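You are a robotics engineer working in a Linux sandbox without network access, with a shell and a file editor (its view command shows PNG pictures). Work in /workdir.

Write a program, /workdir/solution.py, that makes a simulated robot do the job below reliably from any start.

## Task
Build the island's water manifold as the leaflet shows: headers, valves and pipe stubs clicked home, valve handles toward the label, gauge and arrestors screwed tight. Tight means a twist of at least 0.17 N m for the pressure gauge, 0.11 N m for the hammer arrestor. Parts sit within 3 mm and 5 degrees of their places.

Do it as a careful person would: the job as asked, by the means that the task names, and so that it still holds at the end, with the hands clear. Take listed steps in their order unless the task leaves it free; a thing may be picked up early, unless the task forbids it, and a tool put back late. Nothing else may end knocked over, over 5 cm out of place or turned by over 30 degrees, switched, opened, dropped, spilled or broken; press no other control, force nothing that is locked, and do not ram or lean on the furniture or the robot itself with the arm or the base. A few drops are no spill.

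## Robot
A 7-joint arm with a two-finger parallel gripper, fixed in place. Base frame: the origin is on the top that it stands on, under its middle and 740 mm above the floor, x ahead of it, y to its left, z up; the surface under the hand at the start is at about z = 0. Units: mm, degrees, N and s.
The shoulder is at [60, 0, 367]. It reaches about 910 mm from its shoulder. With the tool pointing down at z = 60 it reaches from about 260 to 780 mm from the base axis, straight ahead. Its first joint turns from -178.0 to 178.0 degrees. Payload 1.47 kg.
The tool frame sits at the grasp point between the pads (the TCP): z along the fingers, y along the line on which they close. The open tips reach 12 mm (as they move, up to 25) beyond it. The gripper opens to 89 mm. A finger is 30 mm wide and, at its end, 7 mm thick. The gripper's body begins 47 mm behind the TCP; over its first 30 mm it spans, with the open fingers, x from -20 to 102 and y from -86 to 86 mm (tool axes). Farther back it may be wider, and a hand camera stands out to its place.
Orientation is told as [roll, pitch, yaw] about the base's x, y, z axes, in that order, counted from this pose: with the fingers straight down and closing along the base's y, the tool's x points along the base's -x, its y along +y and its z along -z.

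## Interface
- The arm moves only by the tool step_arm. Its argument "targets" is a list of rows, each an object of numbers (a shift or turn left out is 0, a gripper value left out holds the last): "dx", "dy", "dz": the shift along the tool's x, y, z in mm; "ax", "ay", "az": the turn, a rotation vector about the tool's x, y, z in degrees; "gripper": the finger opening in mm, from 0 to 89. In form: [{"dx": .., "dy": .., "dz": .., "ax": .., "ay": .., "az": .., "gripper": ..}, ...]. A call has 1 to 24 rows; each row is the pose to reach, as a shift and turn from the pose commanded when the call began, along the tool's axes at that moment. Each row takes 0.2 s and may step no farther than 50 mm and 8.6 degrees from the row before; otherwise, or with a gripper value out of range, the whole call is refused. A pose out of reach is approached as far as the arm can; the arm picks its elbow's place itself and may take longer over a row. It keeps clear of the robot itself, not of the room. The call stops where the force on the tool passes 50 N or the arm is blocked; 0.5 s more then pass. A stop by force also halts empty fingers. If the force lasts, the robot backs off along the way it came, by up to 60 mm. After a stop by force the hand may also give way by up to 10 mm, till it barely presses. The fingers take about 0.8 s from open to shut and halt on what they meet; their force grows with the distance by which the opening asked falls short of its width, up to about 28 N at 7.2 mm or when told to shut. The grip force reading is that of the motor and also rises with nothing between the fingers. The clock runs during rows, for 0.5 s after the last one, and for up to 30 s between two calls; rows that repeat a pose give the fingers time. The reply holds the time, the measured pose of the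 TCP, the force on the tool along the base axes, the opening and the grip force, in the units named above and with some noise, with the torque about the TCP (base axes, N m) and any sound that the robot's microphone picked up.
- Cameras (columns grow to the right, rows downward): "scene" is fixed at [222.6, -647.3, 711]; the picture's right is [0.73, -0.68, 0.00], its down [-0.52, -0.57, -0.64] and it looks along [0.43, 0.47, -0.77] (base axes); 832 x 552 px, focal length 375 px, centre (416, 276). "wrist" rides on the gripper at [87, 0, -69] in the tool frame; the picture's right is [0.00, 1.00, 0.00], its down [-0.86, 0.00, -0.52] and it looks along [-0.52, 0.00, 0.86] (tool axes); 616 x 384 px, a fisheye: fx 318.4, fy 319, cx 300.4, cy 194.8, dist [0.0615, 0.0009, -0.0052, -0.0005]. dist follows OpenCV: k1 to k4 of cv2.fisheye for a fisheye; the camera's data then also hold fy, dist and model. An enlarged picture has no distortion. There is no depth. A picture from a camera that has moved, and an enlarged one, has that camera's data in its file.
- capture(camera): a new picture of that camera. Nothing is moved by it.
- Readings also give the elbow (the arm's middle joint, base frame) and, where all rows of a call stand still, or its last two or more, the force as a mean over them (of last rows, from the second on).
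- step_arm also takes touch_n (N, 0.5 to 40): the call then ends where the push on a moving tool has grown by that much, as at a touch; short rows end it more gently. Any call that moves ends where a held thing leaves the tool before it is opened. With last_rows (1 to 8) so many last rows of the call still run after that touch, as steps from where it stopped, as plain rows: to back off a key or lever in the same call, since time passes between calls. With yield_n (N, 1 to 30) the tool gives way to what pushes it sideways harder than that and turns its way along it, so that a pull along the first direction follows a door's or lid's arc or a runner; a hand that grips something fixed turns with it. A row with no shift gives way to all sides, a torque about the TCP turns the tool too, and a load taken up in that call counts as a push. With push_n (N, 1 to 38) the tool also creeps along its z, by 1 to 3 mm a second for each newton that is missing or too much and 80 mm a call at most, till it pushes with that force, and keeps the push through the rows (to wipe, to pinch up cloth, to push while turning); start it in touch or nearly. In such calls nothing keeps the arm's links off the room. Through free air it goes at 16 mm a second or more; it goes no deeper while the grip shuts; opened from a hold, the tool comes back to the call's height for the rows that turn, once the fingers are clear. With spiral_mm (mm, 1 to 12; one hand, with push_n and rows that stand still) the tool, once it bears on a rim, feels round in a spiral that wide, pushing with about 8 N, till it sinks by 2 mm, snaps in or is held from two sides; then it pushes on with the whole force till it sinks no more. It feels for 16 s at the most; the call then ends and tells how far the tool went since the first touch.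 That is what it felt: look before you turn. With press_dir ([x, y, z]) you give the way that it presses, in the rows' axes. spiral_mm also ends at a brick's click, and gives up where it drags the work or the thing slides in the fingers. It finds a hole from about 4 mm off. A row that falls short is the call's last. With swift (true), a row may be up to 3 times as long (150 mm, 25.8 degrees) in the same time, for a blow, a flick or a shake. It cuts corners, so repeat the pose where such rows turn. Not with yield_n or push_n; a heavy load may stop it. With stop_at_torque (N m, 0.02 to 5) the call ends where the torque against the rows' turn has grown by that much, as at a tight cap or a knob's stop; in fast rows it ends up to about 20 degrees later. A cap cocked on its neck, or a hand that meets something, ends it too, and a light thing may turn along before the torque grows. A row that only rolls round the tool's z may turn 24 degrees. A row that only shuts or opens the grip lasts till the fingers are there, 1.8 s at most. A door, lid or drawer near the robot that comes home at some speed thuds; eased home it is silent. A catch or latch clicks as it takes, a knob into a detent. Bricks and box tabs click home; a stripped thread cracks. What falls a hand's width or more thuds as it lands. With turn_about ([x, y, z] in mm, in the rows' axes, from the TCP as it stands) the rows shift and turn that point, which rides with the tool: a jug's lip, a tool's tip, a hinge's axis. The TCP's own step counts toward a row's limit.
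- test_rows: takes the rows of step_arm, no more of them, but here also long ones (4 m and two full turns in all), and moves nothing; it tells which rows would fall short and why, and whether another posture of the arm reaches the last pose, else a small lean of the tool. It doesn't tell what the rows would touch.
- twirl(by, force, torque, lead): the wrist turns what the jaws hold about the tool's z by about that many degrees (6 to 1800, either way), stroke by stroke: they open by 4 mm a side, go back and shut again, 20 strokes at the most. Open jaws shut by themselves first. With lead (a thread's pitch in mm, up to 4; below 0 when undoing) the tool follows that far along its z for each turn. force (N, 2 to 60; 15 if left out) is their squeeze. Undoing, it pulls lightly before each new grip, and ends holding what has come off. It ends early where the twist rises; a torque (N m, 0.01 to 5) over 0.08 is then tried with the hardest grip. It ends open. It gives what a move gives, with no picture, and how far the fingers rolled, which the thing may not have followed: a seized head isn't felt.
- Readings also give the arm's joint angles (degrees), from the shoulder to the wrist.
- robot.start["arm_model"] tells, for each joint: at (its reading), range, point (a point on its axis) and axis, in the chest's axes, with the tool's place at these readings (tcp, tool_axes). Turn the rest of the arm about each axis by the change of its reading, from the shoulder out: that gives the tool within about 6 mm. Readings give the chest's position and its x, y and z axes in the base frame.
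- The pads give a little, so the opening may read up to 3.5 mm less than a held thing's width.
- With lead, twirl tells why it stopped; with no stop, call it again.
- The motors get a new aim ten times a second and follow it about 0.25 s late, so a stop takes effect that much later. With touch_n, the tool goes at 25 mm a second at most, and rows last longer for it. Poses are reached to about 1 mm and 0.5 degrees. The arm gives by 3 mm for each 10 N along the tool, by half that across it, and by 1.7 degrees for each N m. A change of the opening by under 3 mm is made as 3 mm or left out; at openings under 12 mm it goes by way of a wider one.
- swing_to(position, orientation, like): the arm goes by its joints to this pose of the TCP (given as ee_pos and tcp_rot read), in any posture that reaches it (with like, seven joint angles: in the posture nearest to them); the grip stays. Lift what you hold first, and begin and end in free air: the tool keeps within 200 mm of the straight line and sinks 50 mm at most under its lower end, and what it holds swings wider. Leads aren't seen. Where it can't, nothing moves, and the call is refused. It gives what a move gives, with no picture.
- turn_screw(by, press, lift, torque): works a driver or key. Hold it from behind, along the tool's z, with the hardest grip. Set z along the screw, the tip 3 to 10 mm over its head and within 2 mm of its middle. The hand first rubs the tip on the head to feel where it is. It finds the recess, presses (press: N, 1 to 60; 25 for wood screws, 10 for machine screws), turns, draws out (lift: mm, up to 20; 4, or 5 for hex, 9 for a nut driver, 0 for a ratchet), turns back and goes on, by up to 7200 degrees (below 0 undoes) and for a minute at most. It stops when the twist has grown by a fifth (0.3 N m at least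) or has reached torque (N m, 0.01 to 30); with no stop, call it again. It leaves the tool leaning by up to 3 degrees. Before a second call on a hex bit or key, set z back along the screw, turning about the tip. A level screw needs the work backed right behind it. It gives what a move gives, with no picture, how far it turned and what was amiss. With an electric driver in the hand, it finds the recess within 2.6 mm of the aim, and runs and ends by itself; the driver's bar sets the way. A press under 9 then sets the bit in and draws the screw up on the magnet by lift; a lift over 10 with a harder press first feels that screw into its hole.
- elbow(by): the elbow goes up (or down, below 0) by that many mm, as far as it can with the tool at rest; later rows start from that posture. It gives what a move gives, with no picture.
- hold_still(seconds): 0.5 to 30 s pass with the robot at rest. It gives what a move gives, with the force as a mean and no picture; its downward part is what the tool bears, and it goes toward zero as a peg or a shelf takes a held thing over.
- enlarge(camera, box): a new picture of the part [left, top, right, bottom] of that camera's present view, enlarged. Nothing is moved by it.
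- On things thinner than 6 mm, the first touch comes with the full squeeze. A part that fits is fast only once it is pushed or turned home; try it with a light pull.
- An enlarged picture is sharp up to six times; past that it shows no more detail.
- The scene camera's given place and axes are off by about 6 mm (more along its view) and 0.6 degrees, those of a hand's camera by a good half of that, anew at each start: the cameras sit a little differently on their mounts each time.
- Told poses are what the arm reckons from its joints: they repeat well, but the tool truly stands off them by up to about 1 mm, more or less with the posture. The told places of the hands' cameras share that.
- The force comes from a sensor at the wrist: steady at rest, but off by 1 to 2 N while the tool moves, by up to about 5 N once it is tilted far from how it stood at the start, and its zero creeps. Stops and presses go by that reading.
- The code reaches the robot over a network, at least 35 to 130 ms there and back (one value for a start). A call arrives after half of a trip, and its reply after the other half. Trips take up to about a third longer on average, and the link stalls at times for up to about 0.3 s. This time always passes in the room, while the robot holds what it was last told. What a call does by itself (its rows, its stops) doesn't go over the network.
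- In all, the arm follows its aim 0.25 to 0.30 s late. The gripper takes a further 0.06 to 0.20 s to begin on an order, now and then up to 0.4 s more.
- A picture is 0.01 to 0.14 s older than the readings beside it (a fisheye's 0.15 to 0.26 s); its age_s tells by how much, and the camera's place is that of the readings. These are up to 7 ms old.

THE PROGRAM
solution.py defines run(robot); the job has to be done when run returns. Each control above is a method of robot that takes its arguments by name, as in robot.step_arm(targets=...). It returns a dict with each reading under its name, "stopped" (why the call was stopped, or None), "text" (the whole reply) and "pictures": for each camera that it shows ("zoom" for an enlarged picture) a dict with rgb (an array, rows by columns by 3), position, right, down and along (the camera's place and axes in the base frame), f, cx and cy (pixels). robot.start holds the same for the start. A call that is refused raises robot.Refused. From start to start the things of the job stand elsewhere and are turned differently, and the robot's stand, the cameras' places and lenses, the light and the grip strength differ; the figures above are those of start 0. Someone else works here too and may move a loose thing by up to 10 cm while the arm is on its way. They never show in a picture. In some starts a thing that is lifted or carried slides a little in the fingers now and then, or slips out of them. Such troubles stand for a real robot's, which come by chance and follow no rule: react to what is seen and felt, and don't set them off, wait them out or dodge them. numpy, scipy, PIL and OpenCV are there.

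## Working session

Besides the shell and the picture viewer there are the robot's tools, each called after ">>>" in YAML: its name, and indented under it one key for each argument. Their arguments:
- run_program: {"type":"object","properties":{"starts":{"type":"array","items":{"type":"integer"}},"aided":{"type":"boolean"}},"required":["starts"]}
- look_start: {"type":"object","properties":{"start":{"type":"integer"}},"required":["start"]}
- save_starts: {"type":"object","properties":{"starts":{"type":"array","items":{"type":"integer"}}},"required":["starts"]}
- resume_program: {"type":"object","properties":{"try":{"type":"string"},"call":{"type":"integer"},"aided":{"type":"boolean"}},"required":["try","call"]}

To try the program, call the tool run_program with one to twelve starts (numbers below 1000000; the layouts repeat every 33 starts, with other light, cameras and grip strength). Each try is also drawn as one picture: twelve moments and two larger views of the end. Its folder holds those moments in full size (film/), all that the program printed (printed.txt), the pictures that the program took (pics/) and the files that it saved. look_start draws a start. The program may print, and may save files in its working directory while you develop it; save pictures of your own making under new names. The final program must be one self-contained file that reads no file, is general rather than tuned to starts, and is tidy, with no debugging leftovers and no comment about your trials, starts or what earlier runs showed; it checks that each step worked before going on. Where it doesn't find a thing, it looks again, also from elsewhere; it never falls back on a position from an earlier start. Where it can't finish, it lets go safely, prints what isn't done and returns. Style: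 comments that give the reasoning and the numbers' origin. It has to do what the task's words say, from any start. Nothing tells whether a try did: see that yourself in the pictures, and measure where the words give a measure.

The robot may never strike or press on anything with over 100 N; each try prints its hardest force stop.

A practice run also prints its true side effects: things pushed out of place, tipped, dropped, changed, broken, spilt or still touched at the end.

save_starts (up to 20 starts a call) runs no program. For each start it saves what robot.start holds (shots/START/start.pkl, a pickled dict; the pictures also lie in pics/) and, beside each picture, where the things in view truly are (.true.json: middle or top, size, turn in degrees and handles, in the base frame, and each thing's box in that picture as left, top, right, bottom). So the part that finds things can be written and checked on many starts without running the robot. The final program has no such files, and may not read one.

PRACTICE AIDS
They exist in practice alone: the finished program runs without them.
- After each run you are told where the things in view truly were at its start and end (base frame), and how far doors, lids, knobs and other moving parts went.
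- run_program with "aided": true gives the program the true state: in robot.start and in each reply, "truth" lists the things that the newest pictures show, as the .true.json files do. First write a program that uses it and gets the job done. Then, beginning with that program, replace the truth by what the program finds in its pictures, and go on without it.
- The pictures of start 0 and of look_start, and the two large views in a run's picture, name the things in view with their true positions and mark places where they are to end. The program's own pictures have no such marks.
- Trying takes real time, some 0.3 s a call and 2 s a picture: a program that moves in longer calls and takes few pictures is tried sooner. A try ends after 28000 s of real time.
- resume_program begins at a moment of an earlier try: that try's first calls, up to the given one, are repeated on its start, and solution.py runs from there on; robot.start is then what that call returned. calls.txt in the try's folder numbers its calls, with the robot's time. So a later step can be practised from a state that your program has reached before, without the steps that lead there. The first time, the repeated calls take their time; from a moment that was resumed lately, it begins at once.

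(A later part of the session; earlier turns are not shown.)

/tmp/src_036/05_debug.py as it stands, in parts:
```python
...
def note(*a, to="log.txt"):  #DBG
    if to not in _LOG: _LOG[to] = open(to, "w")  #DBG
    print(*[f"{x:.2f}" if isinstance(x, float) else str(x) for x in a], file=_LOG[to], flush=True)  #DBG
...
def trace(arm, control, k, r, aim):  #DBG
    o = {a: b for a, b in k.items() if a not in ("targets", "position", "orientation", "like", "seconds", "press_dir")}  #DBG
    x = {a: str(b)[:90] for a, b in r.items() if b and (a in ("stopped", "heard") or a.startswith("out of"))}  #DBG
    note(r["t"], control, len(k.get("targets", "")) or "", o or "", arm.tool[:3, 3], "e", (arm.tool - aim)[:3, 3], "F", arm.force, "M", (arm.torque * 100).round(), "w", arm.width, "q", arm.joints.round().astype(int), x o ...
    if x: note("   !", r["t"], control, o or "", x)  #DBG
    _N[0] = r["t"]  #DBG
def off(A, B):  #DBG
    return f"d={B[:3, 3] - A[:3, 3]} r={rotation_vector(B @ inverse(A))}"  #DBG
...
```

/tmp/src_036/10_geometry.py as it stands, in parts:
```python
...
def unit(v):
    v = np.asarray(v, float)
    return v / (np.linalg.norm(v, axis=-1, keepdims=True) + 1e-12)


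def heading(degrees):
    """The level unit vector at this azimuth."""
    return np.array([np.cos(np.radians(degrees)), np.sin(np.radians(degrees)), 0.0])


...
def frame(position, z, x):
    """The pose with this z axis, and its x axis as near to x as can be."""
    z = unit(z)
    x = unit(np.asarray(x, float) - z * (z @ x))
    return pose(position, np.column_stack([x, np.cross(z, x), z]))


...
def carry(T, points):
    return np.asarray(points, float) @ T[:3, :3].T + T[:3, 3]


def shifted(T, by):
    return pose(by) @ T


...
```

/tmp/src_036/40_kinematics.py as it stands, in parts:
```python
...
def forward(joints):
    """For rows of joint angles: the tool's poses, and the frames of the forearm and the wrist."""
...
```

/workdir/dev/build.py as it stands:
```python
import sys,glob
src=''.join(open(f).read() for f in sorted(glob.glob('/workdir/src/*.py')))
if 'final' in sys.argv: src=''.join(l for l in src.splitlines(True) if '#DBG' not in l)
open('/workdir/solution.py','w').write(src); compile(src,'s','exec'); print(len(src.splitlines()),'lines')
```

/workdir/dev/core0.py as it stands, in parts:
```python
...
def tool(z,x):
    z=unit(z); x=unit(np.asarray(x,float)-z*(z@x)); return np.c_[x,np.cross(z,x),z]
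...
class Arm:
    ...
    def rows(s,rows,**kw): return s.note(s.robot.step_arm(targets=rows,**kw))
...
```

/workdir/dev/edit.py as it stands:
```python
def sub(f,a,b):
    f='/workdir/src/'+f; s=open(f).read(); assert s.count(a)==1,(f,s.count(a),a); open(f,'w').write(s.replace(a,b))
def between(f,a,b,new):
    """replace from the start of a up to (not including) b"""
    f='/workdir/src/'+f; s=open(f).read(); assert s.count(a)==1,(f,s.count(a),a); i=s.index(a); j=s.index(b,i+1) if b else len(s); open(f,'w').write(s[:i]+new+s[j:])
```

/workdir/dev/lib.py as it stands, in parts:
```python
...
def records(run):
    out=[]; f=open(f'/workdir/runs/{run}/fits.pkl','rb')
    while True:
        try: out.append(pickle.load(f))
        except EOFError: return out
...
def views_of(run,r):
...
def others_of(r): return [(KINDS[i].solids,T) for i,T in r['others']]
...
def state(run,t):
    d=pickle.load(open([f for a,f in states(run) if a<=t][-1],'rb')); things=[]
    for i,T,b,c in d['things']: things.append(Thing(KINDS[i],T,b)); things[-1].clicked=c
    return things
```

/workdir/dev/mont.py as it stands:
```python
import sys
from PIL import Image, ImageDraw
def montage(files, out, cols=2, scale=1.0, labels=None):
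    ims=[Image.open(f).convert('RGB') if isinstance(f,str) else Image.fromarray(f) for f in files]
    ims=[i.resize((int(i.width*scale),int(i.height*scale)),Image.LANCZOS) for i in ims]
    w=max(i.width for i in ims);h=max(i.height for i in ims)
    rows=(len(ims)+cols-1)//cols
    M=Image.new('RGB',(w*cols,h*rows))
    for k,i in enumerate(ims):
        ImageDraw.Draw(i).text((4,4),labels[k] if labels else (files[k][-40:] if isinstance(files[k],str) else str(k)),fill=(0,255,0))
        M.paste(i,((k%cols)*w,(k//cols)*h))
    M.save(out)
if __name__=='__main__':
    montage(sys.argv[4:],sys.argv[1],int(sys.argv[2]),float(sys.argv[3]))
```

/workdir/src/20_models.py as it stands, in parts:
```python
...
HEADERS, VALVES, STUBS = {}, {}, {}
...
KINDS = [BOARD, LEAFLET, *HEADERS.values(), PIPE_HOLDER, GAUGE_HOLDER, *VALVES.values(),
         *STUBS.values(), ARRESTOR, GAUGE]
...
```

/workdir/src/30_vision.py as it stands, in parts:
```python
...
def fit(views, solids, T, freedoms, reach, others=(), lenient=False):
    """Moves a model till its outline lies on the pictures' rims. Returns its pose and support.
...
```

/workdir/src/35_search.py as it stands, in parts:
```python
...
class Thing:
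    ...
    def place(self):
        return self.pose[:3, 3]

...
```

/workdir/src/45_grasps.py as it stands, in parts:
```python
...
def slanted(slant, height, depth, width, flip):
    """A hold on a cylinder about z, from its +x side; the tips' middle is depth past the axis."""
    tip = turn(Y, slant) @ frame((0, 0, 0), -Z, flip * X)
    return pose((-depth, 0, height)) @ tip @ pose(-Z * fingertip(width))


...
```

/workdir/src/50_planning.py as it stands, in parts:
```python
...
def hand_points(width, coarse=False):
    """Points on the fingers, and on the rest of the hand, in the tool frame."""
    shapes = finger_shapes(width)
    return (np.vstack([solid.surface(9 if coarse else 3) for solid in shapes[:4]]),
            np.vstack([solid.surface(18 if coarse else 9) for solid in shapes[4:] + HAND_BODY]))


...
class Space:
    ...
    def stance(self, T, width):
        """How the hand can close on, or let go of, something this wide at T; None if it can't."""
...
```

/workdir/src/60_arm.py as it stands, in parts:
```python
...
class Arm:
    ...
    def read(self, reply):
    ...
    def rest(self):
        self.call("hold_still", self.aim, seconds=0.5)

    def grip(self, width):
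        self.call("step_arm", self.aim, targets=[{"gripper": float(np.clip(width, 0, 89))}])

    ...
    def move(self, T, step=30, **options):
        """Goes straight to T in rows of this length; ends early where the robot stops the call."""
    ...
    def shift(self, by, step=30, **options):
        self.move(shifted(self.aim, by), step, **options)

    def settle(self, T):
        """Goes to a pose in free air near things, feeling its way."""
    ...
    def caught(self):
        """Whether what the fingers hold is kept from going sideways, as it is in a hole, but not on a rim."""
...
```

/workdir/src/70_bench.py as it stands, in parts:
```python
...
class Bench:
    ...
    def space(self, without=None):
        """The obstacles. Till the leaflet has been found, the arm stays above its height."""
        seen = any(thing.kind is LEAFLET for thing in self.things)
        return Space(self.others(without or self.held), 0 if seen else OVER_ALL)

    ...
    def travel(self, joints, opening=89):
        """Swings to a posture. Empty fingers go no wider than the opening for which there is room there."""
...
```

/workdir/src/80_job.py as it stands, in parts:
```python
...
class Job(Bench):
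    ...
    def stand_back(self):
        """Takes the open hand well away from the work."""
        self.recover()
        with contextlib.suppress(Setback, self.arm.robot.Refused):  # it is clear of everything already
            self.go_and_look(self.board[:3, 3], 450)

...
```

>>> run_program:
  starts: [61,62,63,64,65,66]

```text
start 61: the program ran to its end; ended at 2118 s after 1342 calls; force stops 0; side effects: none; picture: runs/040_start61/film.png
truly, at the start (base frame, mm): cold header middle [281.0, 64.0, 31.0], turned 4.0 degrees; hot header middle [264.0, 168.0, 31.0], turned 4.0 degrees; hammer arrestor middle [322.0, 306.0, 13.0], turned -94.0 degrees; hammer arrestor middle [206.0, 349.0, 13.0], turned -94.0 degrees; pressure gauge middle [470.0, 261.0, 26.0], turned 119.0 degrees; blue valve middle [593.0, -448.0, 13.0], turned -102.0 degrees; blue valve middle [237.0, -602.0, 13.0], turned -144.0 degrees; blue valve middle [184.0, -367.0, 13.0], turned -76.0 degrees; red valve middle [404.0, -325.0, 13.0], turned 145.0 degrees; red valve middle [406.0, -205.0, 13.0], turned 131.0 degrees; blue pipe stub middle [210.0, -522.0, 48.0], turned -88.0 degrees; blue pipe stub middle [310.0, -518.0, 48.0], turned -88.0 degrees; blue pipe stub middle [409.0, -514.0, 48.0], turned -88.0 degrees; red pipe stub middle [260.0, -520.0, 48.0], turned -88.0 degrees; red pipe stub middle [359.0, -516.0, 48.0], turned -88.0 degrees; manifold leaflet middle [579.0, -174.0, 133.0], turned -91.0 degrees
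truly, at the end (base frame, mm): cold header middle [215.0, -154.0, 52.0], turned -90.0 degrees; hot header middle [315.0, -190.0, 52.0], turned -90.0 degrees; hammer arrestor middle [215.0, -107.0, 109.0], turned 117.0 degrees; hammer arrestor middle [315.0, -107.0, 109.0], turned -101.0 degrees; pressure gauge middle [215.0, -37.0, 86.0], turned -131.0 degrees; blue valve middle [207.0, -285.0, 93.0], turned -90.0 degrees; blue valve middle [207.0, -225.0, 93.0], turned -90.0 degrees; blue valve middle [207.0, -165.0, 93.0], turned -90.0 degrees; red valve middle [307.0, -225.0, 93.0], turned -89.0 degrees; red valve middle [307.0, -285.0, 93.0], turned -90.0 degrees; blue pipe stub middle [215.0, -165.0, 143.0], turned 43.0 degrees; blue pipe stub middle [215.0, -285.0, 143.0], turned -62.0 degrees; blue pipe stub middle [216.0, -225.0, 143.0], turned 39.0 degrees; red pipe stub middle [315.0, -225.0, 143.0], turned -75.0 degrees; red pipe stub middle [315.0, -285.0, 143.0], turned -6.0 degrees; manifold leaflet middle [579.0, -174.0, 133.0], turned -91.0 degrees
The manifold is built.

start 62: the program ran to its end; ended at 2346 s after 1365 calls; force stops 1, the hardest at 50 N; side effects: none; picture: runs/040_start62/film.png
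truly, at the start (base frame, mm): cold header middle [347.0, 145.0, 31.0], turned 5.0 degrees; hot header middle [273.0, 215.0, 31.0], turned 0.0 degrees; hammer arrestor middle [321.0, 267.0, 13.0], turned -83.0 degrees; hammer arrestor middle [373.0, 398.0, 13.0], turned -134.0 degrees; pressure gauge middle [273.0, 406.0, 26.0], turned -143.0 degrees; blue valve middle [492.0, -413.0, 13.0], turned -117.0 degrees; blue valve middle [293.0, -413.0, 13.0], turned 91.0 degrees; blue valve middle [418.0, -15.0, 13.0], turned -150.0 degrees; red valve middle [274.0, -653.0, 13.0], turned -180.0 degrees; red valve middle [86.0, -228.0, 13.0], turned 73.0 degrees; blue pipe stub middle [201.0, -530.0, 48.0], turned -91.0 degrees; blue pipe stub middle [301.0, -531.0, 48.0], turned -91.0 degrees; blue pipe stub middle [401.0, -532.0, 48.0], turned -91.0 degrees; red pipe stub middle [251.0, -531.0, 48.0], turned -91.0 degrees; red pipe stub middle [351.0, -532.0, 48.0], turned -91.0 degrees; gauge holder middle [306.0, 315.0, 12.0], turned -90.0 degrees
truly, at the end (base frame, mm): cold header middle [215.0, -104.0, 53.0], turned -90.0 degrees; hot header middle [315.0, -140.0, 52.0], turned -90.0 degrees; hammer arrestor middle [215.0, -57.0, 110.0], turned 37.0 degrees; hammer arrestor middle [315.0, -57.0, 109.0], turned 24.0 degrees; pressure gauge middle [215.0, 13.0, 87.0], turned 93.0 degrees; blue valve middle [207.0, -235.0, 94.0], turned -91.0 degrees; blue valve middle [207.0, -115.0, 94.0], turned -90.0 degrees; blue valve middle [207.0, -175.0, 94.0], turned -90.0 degrees; red valve middle [307.0, -235.0, 93.0], turned -90.0 degrees; red valve middle [307.0, -175.0, 93.0], turned -89.0 degrees; blue pipe stub middle [215.0, -175.0, 144.0], turned 47.0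 degrees; blue pipe stub middle [215.0, -235.0, 144.0], turned 5.0 degrees; blue pipe stub middle [215.0, -114.0, 144.0], turned 167.0 degrees; red pipe stub middle [315.0, -175.0, 143.0], turned -173.0 degrees; red pipe stub middle [315.0, -235.0, 143.0], turned 40.0 degrees; manifold leaflet middle [574.0, -141.0, 133.0], turned -92.0 degrees
The manifold is built.

start 63: the program ran to its end; ended at 2520 s after 1499 calls; force stops 0; side effects: none; picture: runs/040_start63/film.png
truly, at the start (base frame, mm): cold header middle [488.0, 151.0, 31.0], turned 173.0 degrees; hot header middle [406.0, 355.0, 20.0], turned -180.0 degrees; hammer arrestor middle [310.0, 109.0, 13.0], turned -106.0 degrees; hammer arrestor middle [186.0, 334.0, 13.0], turned -99.0 degrees; pressure gauge middle [247.0, 107.0, 26.0], turned 79.0 degrees; blue valve middle [311.0, -524.0, 13.0], turned 93.0 degrees; blue valve middle [462.0, -455.0, 13.0], turned -12.0 degrees; blue valve middle [189.0, -377.0, 13.0], turned 121.0 degrees; red valve middle [305.0, -422.0, 13.0], turned 26.0 degrees; red valve middle [385.0, -372.0, 13.0], turned 2.0 degrees; blue pipe stub middle [182.0, -620.0, 48.0], turned -83.0 degrees; blue pipe stub middle [281.0, -607.0, 48.0], turned -83.0 degrees; blue pipe stub middle [380.0, -594.0, 48.0], turned -83.0 degrees; red pipe stub middle [231.0, -614.0, 48.0], turned -83.0 degrees; red pipe stub middle [331.0, -601.0, 48.0], turned -83.0 degrees; pipe holder middle [281.0, -607.0, 15.0], turned -83.0 degrees
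truly, at the end (base frame, mm): cold header middle [215.0, -154.0, 52.0], turned -90.0 degrees; hot header middle [315.0, -190.0, 52.0], turned -90.0 degrees; hammer arrestor middle [215.0, -107.0, 109.0], turned -82.0 degrees; hammer arrestor middle [315.0, -107.0, 109.0], turned -92.0 degrees; pressure gauge middle [215.0, -37.0, 86.0], turned 144.0 degrees; blue valve middle [207.0, -225.0, 93.0], turned -90.0 degrees; blue valve middle [207.0, -285.0, 93.0], turned -91.0 degrees; blue valve middle [207.0, -165.0, 93.0], turned -89.0 degrees; red valve middle [307.0, -225.0, 93.0], turned -90.0 degrees; red valve middle [307.0, -285.0, 93.0], turned -90.0 degrees; blue pipe stub middle [215.0, -165.0, 143.0], turned 152.0 degrees; blue pipe stub middle [215.0, -225.0, 143.0], turned 160.0 degrees; blue pipe stub middle [215.0, -285.0, 143.0], turned 56.0 degrees; red pipe stub middle [315.0, -285.0, 143.0], turned -31.0 degrees; red pipe stub middle [315.0, -225.0, 143.0], turned 48.0 degrees; manifold leaflet middle [553.0, -179.0, 133.0], turned -84.0 degrees
The manifold is built.

start 64: the program ran to its end; ended at 2134 s after 1353 calls; force stops 0; side effects: none; picture: runs/040_start64/film.png
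truly, at the start (base frame, mm): cold header middle [241.0, 211.0, 31.0], turned 1.0 degrees; hot header middle [226.0, 310.0, 31.0], turned -12.0 degrees; hammer arrestor middle [205.0, 468.0, 12.0], turned 165.0 degrees; hammer arrestor middle [429.0, 398.0, 12.0], turned -20.0 degrees; pressure gauge middle [443.0, 463.0, 26.0], turned 114.0 degrees; blue valve middle [234.0, -593.0, 13.0], turned 54.0 degrees; blue valve middle [496.0, -524.0, 13.0], turned 147.0 degrees; blue valve middle [419.0, -146.0, 13.0], turned -153.0 degrees; red valve middle [176.0, -487.0, 13.0], turned 7.0 degrees; red valve middle [410.0, -383.0, 13.0], turned -51.0 degrees; blue pipe stub middle [106.0, -334.0, 48.0], turned -95.0 degrees; blue pipe stub middle [206.0, -342.0, 48.0], turned -95.0 degrees; blue pipe stub middle [306.0, -350.0, 48.0], turned -95.0 degrees; red pipe stub middle [156.0, -338.0, 48.0], turned -95.0 degrees; red pipe stub middle [256.0, -346.0, 48.0], turned -95.0 degrees; pipe holder middle [206.0, -342.0, 15.0], turned -95.0 degrees
truly, at the end (base frame, mm): cold header middle [215.0, -54.0, 52.0], turned -90.0 degrees; hot header middle [315.0, -90.0, 52.0], turned -90.0 degrees; hammer arrestor middle [315.0, -7.0, 109.0], turned -91.0 degrees; hammer arrestor middle [215.0, -7.0, 109.0], turned 74.0 degrees; pressure gauge middle [215.0, 63.0, 86.0], turned -143.0 degrees; blue valve middle [207.0, -185.0, 93.0], turned -90.0 degrees; blue valve middle [207.0, -125.0, 93.0], turned -90.0 degrees; blue valve middle [207.0, -64.0, 93.0], turned -92.0 degrees; red valve middle [307.0, -185.0, 93.0], turned -90.0 degrees; red valve middle [307.0, -125.0, 93.0], turned -89.0 degrees; blue pipe stub middle [215.0, -64.0, 144.0], turned -18.0 degrees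; blue pipe stub middle [215.0, -184.0, 143.0], turned -44.0 degrees; blue pipe stub middle [214.0, -125.0, 143.0], turned -125.0 degrees; red pipe stub middle [315.0, -185.0, 143.0], turned -65.0 degrees; red pipe stub middle [315.0, -125.0, 143.0], turned -63.0 degrees; manifold leaflet middle [574.0, -70.0, 133.0], turned -90.0 degrees
truly, parts that move: battery charger battery release key turns from 0 (shut) to 12 (open) degrees: -0 at the start, -0 to -0 on the way, -0 at the end
The manifold is built.

start 65: the program ran to its end; ended at 2561 s after 1603 calls; force stops 0; side effects: none; picture: runs/040_start65/film.png
truly, at the start (base frame, mm): cold header middle [288.0, 113.0, 31.0], turned 5.0 degrees; hot header middle [276.0, 231.0, 31.0], turned -12.0 degrees; hammer arrestor middle [484.0, 244.0, 12.0], turned 49.0 degrees; hammer arrestor middle [479.0, 299.0, 13.0], turned -153.0 degrees; pressure gauge middle [326.0, 379.0, 26.0], turned -140.0 degrees; blue valve middle [340.0, -372.0, 13.0], turned 180.0 degrees; blue valve middle [473.0, -442.0, 13.0], turned 123.0 degrees; blue valve middle [312.0, -625.0, 13.0], turned 16.0 degrees; red valve middle [386.0, -450.0, 13.0], turned 103.0 degrees; red valve middle [93.0, -347.0, 13.0], turned 16.0 degrees; blue pipe stub middle [220.0, -525.0, 48.0], turned -90.0 degrees; blue pipe stub middle [320.0, -525.0, 48.0], turned -90.0 degrees; blue pipe stub middle [420.0, -525.0, 48.0], turned -90.0 degrees; red pipe stub middle [270.0, -525.0, 48.0], turned -90.0 degrees; red pipe stub middle [370.0, -525.0, 48.0], turned -90.0 degrees; manifold leaflet middle [554.0, -158.0, 133.0], turned -83.0 degrees
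truly, at the end (base frame, mm): cold header middle [215.0, -104.0, 52.0], turned -90.0 degrees; hot header middle [315.0, -140.0, 52.0], turned -90.0 degrees; hammer arrestor middle [315.0, -57.0, 109.0], turned -74.0 degrees; hammer arrestor middle [215.0, -57.0, 109.0], turned -66.0 degrees; pressure gauge middle [215.0, 13.0, 86.0], turned 156.0 degrees; blue valve middle [207.0, -115.0, 93.0], turned -91.0 degrees; blue valve middle [207.0, -175.0, 93.0], turned -90.0 degrees; blue valve middle [207.0, -235.0, 93.0], turned -90.0 degrees; red valve middle [307.0, -175.0, 93.0], turned -89.0 degrees; red valve middle [307.0, -235.0, 93.0], turned -89.0 degrees; blue pipe stub middle [215.0, -235.0, 143.0], turned 14.0 degrees; blue pipe stub middle [215.0, -175.0, 143.0], turned 28.0 degrees; blue pipe stub middle [215.0, -115.0, 143.0], turned 173.0 degrees; red pipe stub middle [315.0, -175.0, 143.0], turned -175.0 degrees; red pipe stub middle [315.0, -235.0, 143.0], turned -149.0 degrees; manifold leaflet middle [554.0, -158.0, 133.0], turned -83.0 degrees
The manifold is built.

start 66: the program ran to its end; ended at 2283 s after 1446 calls; force stops 0; side effects: none; picture: runs/040_start66/film.png
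truly, at the start (base frame, mm): cold header middle [355.0, 150.0, 31.0], turned -2.0 degrees; hot header middle [281.0, 221.0, 31.0], turned -4.0 degrees; hammer arrestor middle [294.0, 121.0, 12.0], turned -80.0 degrees; hammer arrestor middle [464.0, 254.0, 13.0], turned -53.0 degrees; pressure gauge middle [353.0, 407.0, 26.0], turned -11.0 degrees; blue valve middle [415.0, -298.0, 13.0], turned 64.0 degrees; blue valve middle [280.0, -329.0, 13.0], turned -110.0 degrees; blue valve middle [412.0, -233.0, 13.0], turned 144.0 degrees; red valve middle [543.0, -411.0, 13.0], turned -157.0 degrees; red valve middle [396.0, -110.0, 13.0], turned -5.0 degrees; blue pipe stub middle [118.0, -429.0, 48.0], turned -102.0 degrees; blue pipe stub middle [216.0, -450.0, 48.0], turned -102.0 degrees; blue pipe stub middle [314.0, -471.0, 48.0], turned -102.0 degrees; red pipe stub middle [167.0, -439.0, 48.0], turned -102.0 degrees; red pipe stub middle [265.0, -460.0, 48.0], turned -102.0 degrees; manifold leaflet middle [564.0, -126.0, 133.0], turned -90.0 degrees
truly, at the end (base frame, mm): cold header middle [215.0, -104.0, 52.0], turned -90.0 degrees; hot header middle [315.0, -140.0, 52.0], turned -90.0 degrees; hammer arrestor middle [215.0, -57.0, 109.0], turned -88.0 degrees; hammer arrestor middle [315.0, -57.0, 109.0], turned 44.0 degrees; pressure gauge middle [215.0, 13.0, 86.0], turned -39.0 degrees; blue valve middle [207.0, -175.0, 93.0], turned -89.0 degrees; blue valve middle [207.0, -115.0, 93.0], turned -89.0 degrees; blue valve middle [207.0, -235.0, 93.0], turned -90.0 degrees; red valve middle [307.0, -235.0, 93.0], turned -89.0 degrees; red valve middle [307.0, -175.0, 93.0], turned -90.0 degrees; blue pipe stub middle [215.0, -235.0, 143.0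], turned -40.0 degrees; blue pipe stub middle [215.0, -175.0, 143.0], turned -163.0 degrees; blue pipe stub middle [215.0, -115.0, 143.0], turned -159.0 degrees; red pipe stub middle [315.0, -235.0, 143.0], turned -87.0 degrees; red pipe stub middle [313.0, -173.0, 144.0], turned -170.0 degrees; manifold leaflet middle [564.0, -126.0, 133.0], turned -90.0 degrees
The manifold is built.
```

```bash
cd /workdir && dev/sb 040; cat runs/040_*/log.txt | grep -A1 "side 1 " | grep -v '^--' | tr -d '[]' | awk '/side 1/{a=$3;x=$4;y=$5} /side -1/{printf "%.1f ", sqrt(($4-x)^2+($5-y)^2)}' | tr ' ' '\n' | sort -n | tr '\n' ' '; echo; grep -n "red stub" runs/040_start66/log.txt | grep -v -e cand -e found | tail -22 | cut -c1-170;  tail -32 runs/040_start66/log.txt | grep -e pushed -e touch -e pressed -e rocked -e swivel | cut -c1-150
```

```text
== 040_start61 END t 2117.70 cpu 416.91 MB 532
SETBACK gauge the gauge stands on the rim of its seat t 389.80
== 040_start62 END t 2345.70 cpu 536.33 MB 520
SETBACK gauge the gauge stands on the rim of its seat t 388.50
SETBACK gauge the gauge stands on the rim of its seat t 677.20
SETBACK gauge the gauge stands on the rim of its seat t 776.00
== 040_start63 END t 2519.90 cpu 603.80 MB 514
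SETBACK gauge the fingers did not close on the gauge t 405.40
lost sight of gauge [248.1 106.4  25.4]
SETBACK gauge something is no longer where it was t 584.30
SETBACK red valve the red valve stands on the rim of its seat t 1438.40
SETBACK red stub the red stub stands on the rim of its seat t 2104.90
SETBACK red stub the red stub stands on the rim of its seat t 2316.50
== 040_start64 END t 2133.60 cpu 416.41 MB 520
SETBACK gauge the gauge stands on the rim of its seat t 382.90
== 040_start65 END t 2560.60 cpu 547.91 MB 529
SETBACK gauge the gauge stands on the rim of its seat t 382.50
SETBACK gauge the gauge stands on the rim of its seat t 670.10
SETBACK blue valve the blue valve stands on the rim of its seat t 1502.40
SETBACK blue valve the blue valve stands on the rim of its seat t 1589.20
SETBACK blue valve the blue valve stands on the rim of its seat t 1831.00
== 040_start66 END t 2283.10 cpu 376.39 MB 525
SETBACK gauge the gauge stands on the rim of its seat t 340.10
SETBACK blue valve the blue valve stands on the rim of its seat t 1094.40
SETBACK red valve the red valve stands on the rim of its seat t 1313.00
2.4 2.5 2.7 2.7 2.7 2.8 2.9 3.0 3.3 3.3 3.6 3.9 4.0 4.0 4.1 4.1 4.2 4.3 4.3 4.4 4.4 4.4 4.5 4.5 4.5 4.6 4.7 4.8 4.9 5.0 5.0 5.1 5.3 5.4 5.5 5.6 5.8 5.9 5.9 6.3 6.4 6.5 6.6 6.8 7.2 7.3 7.3 7.4 7.6 7.6 8.1 
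325:plan red stub [ 264.4 -459.9   48. ] 0.71 t 1994.50
326:  pick red stub [ 264.6 -460.    47.9] alone d=[ 1.2  0.2 -0.1] r=[ 0.   0.1 -3.8] both d=[ 0.1 -0.1 -0.1] r=[-0.  -0.1 -3.9]
329:  hold red stub still 148.03 0.95 d=[-0.3  0.4  0.2] r=[0.4 0.3 0. ]
330:  insert red stub of 20 [0. 0.] F [ 0.5 -0.   0.2] [-0.2 -0.   3.9] d=[-0.2 -0.   3.9] r=[-0.2  0.   0.2] tilt 19.77
333:  measure red stub 1 0.96 d=[-0.4 -0.  -0. ] r=[-0.1 -0.  -0. ]
336:DONE red stub t 2063.90 cpu 353.99
337:plan red stub [ 167.1 -438.7   48. ] 0.46 t 2070.10
338:  pick red stub [ 167.2 -438.6   47.9] alone d=[ 0.4  0.2 -0. ] r=[-0.1  0.   0.5] both d=[ 0.1  0.1 -0.1] r=[ 0.  -0.   0.7]
341:  hold red stub still 142.52 0.89 d=[ 0.5  0.6 -1.2] r=[ 0.4 -0.6 -0. ]
342:  insert red stub of 20 [0. 0.] F [-0.2  0.4 -0.3] [ 0. -0.  4.] d=[ 0. -0.  4.] r=[ 0.  -0.1 -0. ] tilt 0.33
350:  measure red stub 1 0.97 d=[-0.1 -0.3  0.1] r=[ 0. -0.  0.]
353:DONE red stub t 2176.90 cpu 359.98
  pushed d=[ 1.1 -1.3  2.3] r=[-0.5 -0.7 -0. ] [-1.3  1.7 22.6] 0
   ! 2148.70 step_arm {'touch_n': 4} {'stopped': 'stopped in row 19: the force on the tool changed by as much as was asked; the commanded po'}
  touch d=[ 0.4 -0.5  2.4] r=[-0.1  0.2 -0.1] [0.3 0.1 0.5] tilt 0.00 w 0.00
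  pressed d=[ 1.2 -1.9  1. ] r=[-0.8 -0.4 -0.2] [-2.1  1.8 28.6] 1
  swivel 2.50 tilt 60.00 w 24.80 [ 0.3 -3.   2.4]
```

```bash
cd /workdir && cat > /tmp/t1.py <<'EOF'
import re,glob,numpy as np,collections
D=collections.defaultdict(list)
num=lambda s:np.array([float(x) for x in re.findall(r'-?\d+\.?\d*',s)])
for f in sorted(glob.glob('/workdir/runs/040_*/log.txt')):
    L=open(f).read().split('\n')
    for i,l in enumerate(L):
        if l.startswith('  insert'): k=l.split(' of')[0].split()[-1]; tilt=float(l.split()[-1])
        if l.startswith('  pushed'): h=num(l)[2]
        if l.startswith('  side 1'): a=num(l[8:])
        if l.startswith('  side -1'):
            b=num(l[9:]); D[k].append(f"{tilt:.0f}/{h:.0f}/{a[0]-b[0]:.1f}:{np.linalg.norm((a-b)[1:3]):.1f}")
for k,v in D.items(): print(k,' '.join(v))
EOF
python3 /tmp/t1.py; awk '$1>336 && $1<342' runs/040_start66/trace.txt | cut -c1-140; grep -B3 -A12 "red stub stands on the rim" runs/040_start63/log.txt | head -18 | cut -c1-150
```

```text
gauge 35/2/0.0:1.2 36/2/0.8:5.4 35/1/0.1:1.3 35/2/0.1:1.0 35/1/0.1:1.4 35/1/2.1:6.5 50/0/0.1:5.3 35/2/0.0:1.0 34/2/1.0:6.8 35/2/0.4:2.4 34/1/0.1:1.3 35/1/0.9:6.4 35/2/0.0:1.1 35/2/0.2:7.2
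arrestor 70/1/0.0:7.4 60/1/1.4:4.1 60/0/-0.5:4.6 60/2/3.1:7.3 70/0/0.1:7.3 60/1/2.1:8.1 70/0/0.2:5.0 60/1/0.4:5.8 60/0/0.2:4.5 50/0/0.5:3.3 51/1/0.1:7.6 60/0/0.1:6.6
valve 50/8/4.2:4.5 70/4/1.3:5.5 60/4/1.6:5.1 70/3/1.0:4.0 60/5/1.3:4.7 60/4/1.0:4.8 70/4/0.7:3.0 60/8/0.9:5.9 69/5/0.8:4.0 70/4/0.9:4.1 70/6/1.1:4.3 70/2/1.0:3.6 70/2/0.9:4.3 60/4/1.4:5.8 70/4/1.1:2.5 60/4/1.0:2.9 60/4/1.1:4.4 60/2/0.7:2.4 70/5/1.2:5.6 60/5/1.0:3.9 70/5/1.0:2.7 70/6/1.2:7.6 70/5/0.8:2.8 60/7/1.1:5.0 60/6/1.2:4.9
stub 20/1/3.0:5.9 0/2/2.4:4.5 20/2/2.9:6.3 20/1/1.8:2.7 0/1/1.6:2.7 0/1/1.3:4.2 20/1/1.9:3.3 20/2/2.8:4.4 0/2/2.4:4.4
336.40 step_arm 2  [226.3  17.3 118.6] e [-1.8 -0.1 -2.8] F [ 1.1  2.5 -0.3] M [2. 6. 3.] w 49.60 q [ 10   0   2 160  -7  54  -5] 
337.90 step_arm 3 {'touch_n': 8} [226.3  17.3 118.6] e [-0.9  2.3 -1. ] F [ 0.2  1.2 -0.4] M [1. 4. 3.] w 49.60 q [ 10   0   2 160  -6  54  
339.30 step_arm 3 {'touch_n': 8} [226.3  17.3 118.6] e [ 0.9 -2.3 -1. ] F [0.6 0.2 0. ] M [2. 4. 6.] w 49.60 q [ 10   0   2 160  -7  54  -5]
340.10 step_arm 1  [226.2  17.  119.3] e [-0.1 -0.3 -0.3] F [ 0.8  1.8 -0.9] M [3. 4. 2.] w 49.60 q [ 10   0   2 160  -7  54  -5] 
  pushed d=[ 0.4 -0.6  1.3] r=[-0.3 -0.   0.1] [-1.4  1.8 21.7] 0
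  side 1 1.29 [ 1.5 -1.   2.5]
  side -1 -0.49 [-0.7  0.6  1.6]
SETBACK red stub the red stub stands on the rim of its seat t 2104.90
  hold red stub still 50.33 0.98 d=[ 0.5  0.3 -0.1] r=[-0.2 -0.5 -0. ]
   ! 2121.90 step_arm {'touch_n': 4} {'stopped': 'stopped in row 11: the force on the tool changed by as much as was asked; the commanded po'}
  set down red stub [  15.8 -349.9   40. ] short by 0.05 [-0.3  0.6  1.5]
plan red stub [ 331.3 -600.7   48. ] 0.80 t 2159.40
  pick red stub [ 331.1 -600.7   47.8] alone d=[-0.8  0.4 -0.1] r=[-0.1 -0.  -1.5] both d=[-0.2  0.  -0.2] r=[ 0.   0.1 -2.4]
  gripped 15.60 of 16 aim [0.1 0.8 0.3] F [-0.5  0.7  1.3] tilt 20.01 open 22
  sight red valve 0.66 d=[-0.3 -0.5  0. ] r=[0. 0. 0.]
  hold red stub still 184.90 0.85 d=[ 0.8 -0.2  0.4] r=[ 0.3 -0.  -0. ]
  insert red stub of 20 [0. 0.] F [ 0.1 -0.   0.1] [0.1 0.  3.6] d=[0.1 0.  3.6] r=[ 0.2  0.  -0.3] tilt 19.86
   ! 2220.60 step_arm  {'heard': 'snap'}
  pushed d=[-0.7  0.6  0.3] r=[-0.  -0.2 -0. ] [-1.4 -0.6 17.8] 1
  measure red stub 1 0.93 d=[-0.1 -0.3 -0.4] r=[ 0. -0. -0.]
--
  pushed d=[ 0.7 -1.1  1.2] r=[-0.5 -0.6 -0.1] [-2.1  1.1 23.9] 0
```

```bash
cd /workdir && cat > /tmp/t1.py <<'EOF'
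from lib import *
for run,p,t0 in (('040_start66',(315,-175),2140),('039_start58',(215,35),1500),('039_start56',(315,-335),1500),('039_start56',(215,-335),1400)):
    print(run)
    k=STUBS['red' if p[0]>300 else 'blue']
    for r in records(run):
        if r['tag']=='measure' and r['t']>t0 and np.linalg.norm(r['T'][:2,3]-p)<6 and any(KINDS[i] is k and np.linalg.norm(T[:2,3]-p)<6 for i,T in r['others']+[(r['kind'],r['T'])]):
            V=views_of(run,r); S=[T for i,T in r['others']+[(r['kind'],r['T'])] if KINDS[i] is k and np.linalg.norm(T[:2,3]-p)<6][0]
            o=[(KINDS[i].solids,T) for i,T in r['others']+[(r['kind'],r['T'])] if T is not S]; c=S[:3,3]-Z*30
            f,m=fit(V,k.solids,S,[(X,None,.7),(Y,None,.7),(Z,None,.5),(X,c,4),(Y,c,4)],5,o)
            print(' ',r['t'],KINDS[r['kind']],len(V),unit(V[0].eye-c).round(1),off(S,f),round(m,2))
EOF
dev/py /tmp/t1.py; for r in 039_start58 039_start56; do echo $r; grep -A14 "insert.*stub" runs/$r/log.txt | grep -e insert -e pushed -e pressed -e rocked -e swivel -e "DONE.*stub" | cut -c1-105 | grep -v "^  insert" | head -19; done
```

```text
040_start66
  2268.0 red valve 1 [-0.2 -0.2  0.9] d=[-1.5  1.1 -0.1] r=[-1.7 -2.5 -0. ] 0.97
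039_start58
  1671.2 blue stub 1 [ 0.5 -0.   0.9] d=[-0.2 -0.4  0. ] r=[ 0.3 -0.3  0. ] 0.96
  1685.4 blue valve 1 [-0.  0.  1.] d=[-0.1 -0.1  0. ] r=[ 0.3 -0.2  0. ] 0.91
  2106.8 blue valve 1 [-0.  0.  1.] d=[-1.2  0.8 -0. ] r=[-1.4 -2.2 -0. ] 1.0
039_start56
  1957.7 red stub 1 [-0.3 -0.3  0.9] d=[ 0.3  1.1 -0. ] r=[-1.9  0.6  0. ] 0.95
  1964.0 red valve 1 [-0.  -0.4  0.9] d=[-0.4  0.4 -0. ] r=[-0.7 -0.4 -0. ] 0.96
  2013.7 red valve 1 [-0.3 -0.3  0.9] d=[-0.4  0.9  0. ] r=[-1.4 -0.5 -0. ] 0.94
039_start56
  1700.8 blue stub 1 [-0.5 -0.   0.9] d=[ 0.4  0.8 -0. ] r=[-1.5  0.8  0. ] 0.97
  1706.7 blue valve 1 [-0.5 -0.5  0.8] d=[-0.6  0.9 -0. ] r=[-1.5 -0.8 -0. ] 0.98
  1714.3 blue valve 2 [-0.5 -0.5  0.8] d=[-0.4  1.1 -0. ] r=[-1.7 -0.6 -0. ] 0.97
  1990.1 blue valve 1 [-0.5 -0.4  0.8] d=[-0.5  1.4 -0. ] r=[-2.3 -0.6 -0. ] 0.95
  1995.5 blue valve 2 [-0.5 -0.4  0.8] d=[-0.6  1.3 -0. ] r=[-2.  -0.9 -0. ] 0.94
039_start58
  pushed d=[-0.7 -0.5  0.6] r=[ 0.2 -0.2  0.2] [ 2.  -0.2 11.9] 1
DONE blue stub t 1685.40 cpu 391.44
  pushed d=[-1.1 -0.2  1.6] r=[ 0.1 -0.2 -0.1] [ 3.  -0.9 22. ] 0
  pressed d=[-1.5 -0.6  1.1] r=[-0.3 -0.  -0.1] [-0.8 -0.3 24. ] 1
DONE blue stub t 1832.50 cpu 428.80
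  pushed d=[-0.8  0.2  0.8] r=[-0.2 -0.3 -0.1] [ 1.4 -1.5 15.1] 1
DONE blue stub t 1929.80 cpu 465.39
  pushed d=[ 0.4 -0.4  0.6] r=[ 0.  -0.2 -0. ] [ 0.3  0.5 19.6] 1
DONE red stub t 2001.10 cpu 474.74
  pushed d=[-0.3 -0.5  0.1] r=[-0.1 -0.2 -0.1] [ 0.4  0.4 16.2] 1
DONE red stub t 2089.50 cpu 502.19
039_start56
  pushed d=[ 0.1 -0.4  1.1] r=[-0.3 -0.2  0. ] [-0.7 -1.3 19. ] 1
DONE blue stub t 1485.70 cpu 238.40
  pushed d=[-0.  -0.7  2.3] r=[-0.1 -0.4 -0. ] [-0.1  0.4 23.2] 0
  pressed d=[ 0.8 -1.8  0.8] r=[-0.8 -0.4  0. ] [-1.8  1.7 24.8] 1
DONE blue stub t 1607.10 cpu 262.63
  pushed d=[-0.3  0.3  1.2] r=[-0.2 -0.2 -0.1] [-0.2 -2.  13. ] 1
DONE blue stub t 1714.30 cpu 293.59
  pushed d=[ 0.4 -1.4  1. ] r=[-0.3 -0.2 -0.3] [-1.1 -1.3 19.6] 1
DONE red stub t 1883.40 cpu 345.45
  pushed d=[-0.6  2.3  0.2] r=[ 0.5 -0.4  0. ] [ 0.7 -3.1 17.3] 1
DONE red stub t 1964.00 cpu 349.60
```

```bash
cd /workdir && cat > /tmp/t1.py <<'EOF'
import re,glob,numpy as np,collections
np.set_printoptions(precision=2,suppress=True,linewidth=170)
D=collections.defaultdict(list)
num=lambda s:np.array([float(x) for x in re.findall(r'-?\d+\.?\d*',s)])
for f in sorted(glob.glob('/workdir/runs/03[79]_*/log.txt')+glob.glob('/workdir/runs/040_*/log.txt')):
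    T=[l for l in open(f.replace('log.txt','trace.txt'))]; t=np.array([float(l.split()[0]) for l in T])
    for l in open(f):
        if l.startswith('  insert'): k=l.split(' of')[0].split()[-1]
        if 'snap' in l: p=num(T[np.argmin(abs(t-num(l)[0]))].split('[')[1])[:2]
        if l.startswith(('  pushed','  pressed')) and not l.strip().endswith(' 0'):
            v=num(l); u=p-(60,0); u/=np.linalg.norm(u); M=np.array([u,(-u[1],u[0])])
            D[k+l.split()[0]].append(np.r_[M@v[:2],M@v[6:8],v[8]])
for k,v in sorted(D.items()):
    v=np.array(v); print(k,len(v),'d(out,tan),F mean',v.mean(0),'sd',v.std(0),'corr',np.corrcoef(v[:,0],v[:,2])[0,1].round(2),np.corrcoef(v[:,1],v[:,3])[0,1].round(2))
EOF
python3 /tmp/t1.py; grep -n "" runs/040_start66/calls.txt | tail -1; ls runs/040_start66/state_2* | tail -2; awk '$1>2036 && $1<2056' runs/040_start66/trace.txt | cut -c1-120
```

```text
headerpressed 16 d(out,tan),F mean [-0.13  0.   -2.92 -0.23 26.25] sd [0.35 0.4  2.6  0.69 3.67] corr 0.47 0.21
headerpushed 19 d(out,tan),F mean [-0.18 -0.04  0.63  0.71 18.16] sd [0.48 0.55 1.76 1.75 5.5 ] corr 0.2 0.05
stubpressed 24 d(out,tan),F mean [ 1.65 -0.09 -2.17 -0.04 26.37] sd [0.81 0.5  0.92 0.65 2.76] corr -0.19 0.47
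stubpushed 62 d(out,tan),F mean [-0.48 -0.07  0.43 -0.37 17.31] sd [0.75 0.53 1.5  0.89 3.01] corr -0.41 -0.16
valvepressed 62 d(out,tan),F mean [ 0.07 -0.13  0.03 -0.42 15.09] sd [0.91 0.58 1.16 0.94 6.25] corr 0.11 0.55
valvepushed 25 d(out,tan),F mean [-0.22 -0.01  2.41 -1.09 11.5 ] sd [0.86 0.74 0.88 0.63 1.93] corr 0.4 0.18
1446:1446 2283.2 s capture
runs/040_start66/state_2268.0.pkl
runs/040_start66/state_256.4.pkl
2036.10 step_arm 1 {'touch_n': 6} [ 319.  -180.6  213.5] e [-0.1 -0.2  0.1] F [-1.2 -0.9  2. ] M [  6. -24.  -8.] w 15.5
2039.90 step_arm 16 {'touch_n': 5} [ 318.9 -180.4  194.3] e [-0.2 -0.  -0.1] F [-0.4 -0.9  2. ] M [  5. -20.  -6.] w 15.
2041.00 step_arm 2  [ 319.4 -180.6  192.9] e [ 0.5 -0.6  0.8] F [-1.2 -1.   4.5] M [  9. -23.  -8.] w 15.50 q [-38  -2  
2042.00 step_arm 2  [ 319.  -180.3  192.8] e [ 1.4 -1.3  3. ] F [-0.9 -0.8  8.8] M [  4. -24.  -7.] w 15.50 q [-38  -2  
2043.10 step_arm 2  [ 319.  -180.4  192.5] e [ 0.6 -0.7  2. ] F [-0.8 -1.  13.2] M [  7. -24.  -8.] w 15.50 q [-38  -2  
2044.20 step_arm 2  [ 318.8 -180.8  191.5] e [ 0.4 -1.   1.3] F [ 0.2 -1.2 15.8] M [  8. -17.  -5.] w 15.50 q [-38  -2  
2045.60 step_arm 4  [ 319.  -181.2  191.5] e [-1.7  1.2 -4. ] F [-0.9 -1.1  6.9] M [ 10. -28.  -7.] w 15.50 q [-38  -2  
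2046.70 step_arm 2  [ 318.9 -181.1  191.5] e [-0.7  0.7 -1.5] F [ 0.1 -1.4  5. ] M [  2. -33.  -6.] w 15.50 q [-38  -2  
2047.90 step_arm 1  [ 318.8 -180.9  190.6] e [-0.1  0.2 -0.9] F [-0.7 -0.8  2.9] M [  3. -18.  -5.] w 21.70 q [-38  -2  
2049.60 step_arm 5 {'touch_n': 12} [ 318.8 -180.7  211.3] e [-0.1  0.4 -0.2] F [-0.7 -0.8  1.6] M [  6. -16.  -6.] w 21.
2052.20 step_arm 4 {'touch_n': 12} [ 319.  -180.4  261. ] e [ 0.1  0.7 -0.5] F [-0.9 -1.1  1.4] M [ 11. -19.  -9.] w 21.
2054.10 swing_to   [ 329.3 -149.7  278.5] e [-0.1 -0.6  0. ] F [-0.9 -0.7  1.9] M [ 21. -18.   2.] w 21.70 q [-18 -26   
2055.10 swing_to   [ 328.8 -149.9  214. ] e [-0.5 -0.7 -0.2] F [-0.9 -0.8  2. ] M [ 20. -21.   3.] w 21.70 q [-20 -18   
```

```bash
cd /workdir && cat > /tmp/e1.py <<'EOF'
from edit import *
between('60_arm.py','    def caught(self):','    def ease_off','''    def caught(self):
        """Whether what the fingers hold is kept from going sideways, as it is in a hole, but not on a rim.

        In free air the tool goes the whole 6 mm from side to side. In a seat it goes 3 mm at most,
        or it meets 4 N and more.
        """
        middle, across, ends = shifted(self.aim, Z), unit(self.tool[:3, 1] * (1, 1, 0)), []
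        for side in (1, -1):
            self.move(shifted(middle, 3 * side * across), 1, touch_n=8)
            ends.append(np.array([self.tool[:3, 3], self.force]) @ across)
        self.move(middle, 1)
        way, change = ends[0] - ends[1]
        note("  side", way, change)  #DBG
        return way < 4 or change < -2.5

''')
EOF
dev/py /tmp/e1.py; python3 dev/build.py; tail -22 runs/040_start66/log.txt | cut -c1-100 | grep -e DONE -e swivel -e spin; cat > RESUME <<'EOF'
/workdir/runs/040_start66/state_2268.0.pkl
for p, way, push in (((315,-175), heading(135), 0), ((215,-235), heading(0), 4)):
    th = min((t for t in job.things if t.kind.name == "stub"), key=lambda t: np.linalg.norm(t.place[:2]-p))
    st = min((s for s in [job.space(th).stance(frame(th.place, Z, f*np.cross(way, Z)) @ slanted(0, 27, 0, 16, 1), 16) for f in (1,-1)] if s), key=lambda s: s.cost)
    job.travel(st.joints, 27); arm.grip(27)
    note("free", arm.caught(), arm.caught())
    arm.settle(st.tool); arm.rest(); f0 = arm.force
    arm.grip(0); note("gripped", th.place, off(st.tool, arm.tool), arm.force - f0)
    for k in range(push):
        arm.shift(way*1.5, 1); note("push", off(st.tool, arm.tool), arm.force - f0)
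    arm.grip(27); arm.shift(Z*70, 10)
job.stand_back()
EOF
```

```text
2662 lines
  spin -0.15
DONE red stub t 2176.90 cpu 359.98
  spin -2.50
  swivel 2.50 tilt 60.00 w 24.80 [ 0.3 -3.   2.4]
  spin -0.35
DONE blue valve t 2230.10 cpu 366.20
  spin 0.85
DONE blue valve t 2240.10 cpu 368.22
  spin -0.49
DONE blue valve t 2252.50 cpu 372.34
  spin 0.49
DONE red valve t 2268.00 cpu 374.59
  spin -0.40
DONE red valve t 2276.00 cpu 376.18
```

>>> resume_program:
  try: "040_start66"
  call: 1445

```text
start 66: the program ran to its end; ended at 2354 s after 48 calls; force stops 0; side effects: none; picture: runs/041_start66/film.png
truly, at the start (base frame, mm): cold header middle [355.0, 150.0, 31.0], turned -2.0 degrees; hot header middle [281.0, 221.0, 31.0], turned -4.0 degrees; hammer arrestor middle [294.0, 121.0, 12.0], turned -80.0 degrees; hammer arrestor middle [464.0, 254.0, 13.0], turned -53.0 degrees; pressure gauge middle [353.0, 407.0, 26.0], turned -11.0 degrees; blue valve middle [415.0, -298.0, 13.0], turned 64.0 degrees; blue valve middle [280.0, -329.0, 13.0], turned -110.0 degrees; blue valve middle [412.0, -233.0, 13.0], turned 144.0 degrees; red valve middle [543.0, -411.0, 13.0], turned -157.0 degrees; red valve middle [396.0, -110.0, 13.0], turned -5.0 degrees; blue pipe stub middle [118.0, -429.0, 48.0], turned -102.0 degrees; blue pipe stub middle [216.0, -450.0, 48.0], turned -102.0 degrees; blue pipe stub middle [314.0, -471.0, 48.0], turned -102.0 degrees; red pipe stub middle [167.0, -439.0, 48.0], turned -102.0 degrees; red pipe stub middle [265.0, -460.0, 48.0], turned -102.0 degrees; manifold leaflet middle [564.0, -126.0, 133.0], turned -90.0 degrees
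truly, at the end (base frame, mm): cold header middle [215.0, -104.0, 52.0], turned -90.0 degrees; hot header middle [315.0, -140.0, 52.0], turned -90.0 degrees; hammer arrestor middle [215.0, -57.0, 109.0], turned -88.0 degrees; hammer arrestor middle [315.0, -57.0, 109.0], turned 44.0 degrees; pressure gauge middle [215.0, 13.0, 86.0], turned -39.0 degrees; blue valve middle [207.0, -175.0, 93.0], turned -89.0 degrees; blue valve middle [207.0, -115.0, 93.0], turned -89.0 degrees; blue valve middle [208.0, -235.0, 94.0], turned -90.0 degrees; red valve middle [307.0, -235.0, 93.0], turned -89.0 degrees; red valve middle [307.0, -175.0, 93.0], turned -90.0 degrees; blue pipe stub middle [217.0, -235.0, 144.0], turned -40.0 degrees; blue pipe stub middle [215.0, -175.0, 143.0], turned -163.0 degrees; blue pipe stub middle [215.0, -115.0, 143.0], turned -159.0 degrees; red pipe stub middle [315.0, -235.0, 143.0], turned -87.0 degrees; red pipe stub middle [314.0, -175.0, 143.0], turned -170.0 degrees; manifold leaflet middle [564.0, -126.0, 133.0], turned -90.0 degrees
```

```bash
cd /workdir && rm RESUME; cut -c1-140 runs/041_start66/log.txt
```

```text
  side 5.52 -0.21
  side 5.73 -0.21
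free False False
gripped [ 315.6 -173.8  142.3] d=[-0.2 -0.2  0. ] r=[-0.1 -0.1  0. ] [-0.1  0.   0. ]
  side 6.00 -0.50
  side 6.40 -0.00
free False False
gripped [ 215.1 -234.1  142.3] d=[ 0.3 -0.3 -0.1] r=[-0.2 -0.1 -0.1] [-0.3  0.   0.1]
push d=[ 0.8 -0.2  0. ] r=[-0.2  0.2 -0.1] [-2.4 -0.7 -0.1]
push d=[1.6 0.1 0.1] r=[-0.3  0.5 -0.1] [-3.4 -0.9 -0.2]
push d=[2.7 0.  0.4] r=[-0.3  0.7 -0.1] [-4.4 -1.2 -0.3]
push d=[3.5 0.4 0.3] r=[-0.3  0.7 -0.1] [-4.5 -0.9 -0.5]
END t 2354.30 cpu 2.38 MB 118
```

```bash
cd /workdir && cat > /tmp/t1.py <<'EOF'
from lib import *
for run in ('039_start56','039_start58','039_start59','040_start66','040_start64','040_start61'):
    out=[]
    for r in records(run):
        k=KINDS[r['kind']]
        if r['tag']=='measure' and k.name=='stub':
            V=views_of(run,r); S=r['T']; c=S[:3,3]-Z*40
            f,m=fit(V,k.solids,S,[(X,None,.7),(Y,None,.7),(Z,None,.7),(X,c,3),(Y,c,3)],6,others_of(r))
            out.append(f"{S[0,3]:.0f},{S[1,3]:.0f}:{(carry(f,Z*40)-carry(S,Z*40))[:2].round(1)} {m:.2f}")
    print(run[-2:],*out)
EOF
dev/py /tmp/t1.py
```

```text
56 214,-214:[0.1 1. ] 0.98 214,-274:[ 0.1 -0.1] 0.95 214,-334:[0.9 1.8] 0.97 315,-274:[-0.8 -0. ] 0.04 315,-274:[ 0.3 -4.3] 0.10 315,-274:[0.9 1.9] 0.07 315,-274:[-0.7  0.9] 1.00 315,-334:[0.7 2.3] 0.95
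58 214,37:[-0.3 -0.6] 0.96 214,-23:[ 0.1 -0.9] 0.97 214,-83:[ 0.4 -0.4] 0.98 315,-23:[-0.3 -0.8] 0.95 315,-83:[-0.7 -0.3] 0.99
59 217,-165:[ 0.3 -1.7] 0.82 217,-225:[-0.6  1.3] 0.93 217,-285:[-0.7 -0.2] 0.98 317,-225:[ 0.7 -0.4] 0.96 317,-285:[-0.4 -1. ] 0.94
66 215,-114:[-0.1 -0.1] 0.96 215,-174:[0.2 0.5] 0.97 215,-234:[-0.2 -0.4] 0.98 316,-174:[-0.4  0. ] 0.96 316,-234:[-0.1 -0.4] 0.97
64 214,-63:[-1.1  0.1] 0.95 214,-123:[0.1 0.3] 0.96 214,-183:[ 0.  -0.1] 0.98 315,-123:[ 0.4 -1.8] 0.95 314,-183:[-0.4 -0.3] 0.99
61 215,-164:[-0.3  0.7] 0.92 215,-224:[1.3 0.1] 0.99 215,-284:[ 0.  -0.9] 0.98 316,-223:[-0.6 -0.9] 0.97 316,-283:[-0.1 -1.5] 0.97
```

```bash
cd /workdir && cat > /tmp/t1.py <<'EOF'
from lib import *
import re
num=lambda s:np.array([float(x) for x in re.findall(r'-?\d+\.?\d*',s)])
for run,p,t0,t1 in (('040_start66',(315,-175),2056,2270),('039_start58',(215,35),1672,2110)):
    th=state(run,1e9); s=min((t for t in th if t.kind.name=='stub'),key=lambda t:np.linalg.norm(t.place[:2]-p)); tree=cKDTree(s.points)
    print(run); rows=[]
    for l in open(f'/workdir/runs/{run}/trace.txt'):
        t=float(l.split()[0])
        if t0<t<t1:
            q=num(l.split(' q ')[1])[:7]; w=float(l.split(' w ')[1].split()[0]); T=forward(q)[0,0]; T[:3,3]=num(l.split('[')[1])[:3]
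            f,b=[carry(T,x) for x in hand_points(round(w))]; gf,gb=tree.query(f)[0],tree.query(b)[0]
            if min(gf.min(),gb.min())<16: rows.append(f"{t} {l.split()[1]} fing {gf.min():.0f} body {gb.min():.0f} at {hand_points(round(w))[1][gb.argmin()].round()} w {w} F {l.split(' F ')[1].split(' M')[0]}")
    print(*rows[:14],sep='\n')
EOF
dev/py /tmp/t1.py
```

```text
040_start66
2167.5 swing_to fing 1 body 21 at [-15.  13. -15.] w 20.1 F [ 0.4 -3.9 11.1]
039_start58
1813.9 swing_to fing 1 body 18 at [-15.  13. -15.] w 19.6 F [ 4.  -0.2 -1.9]
```

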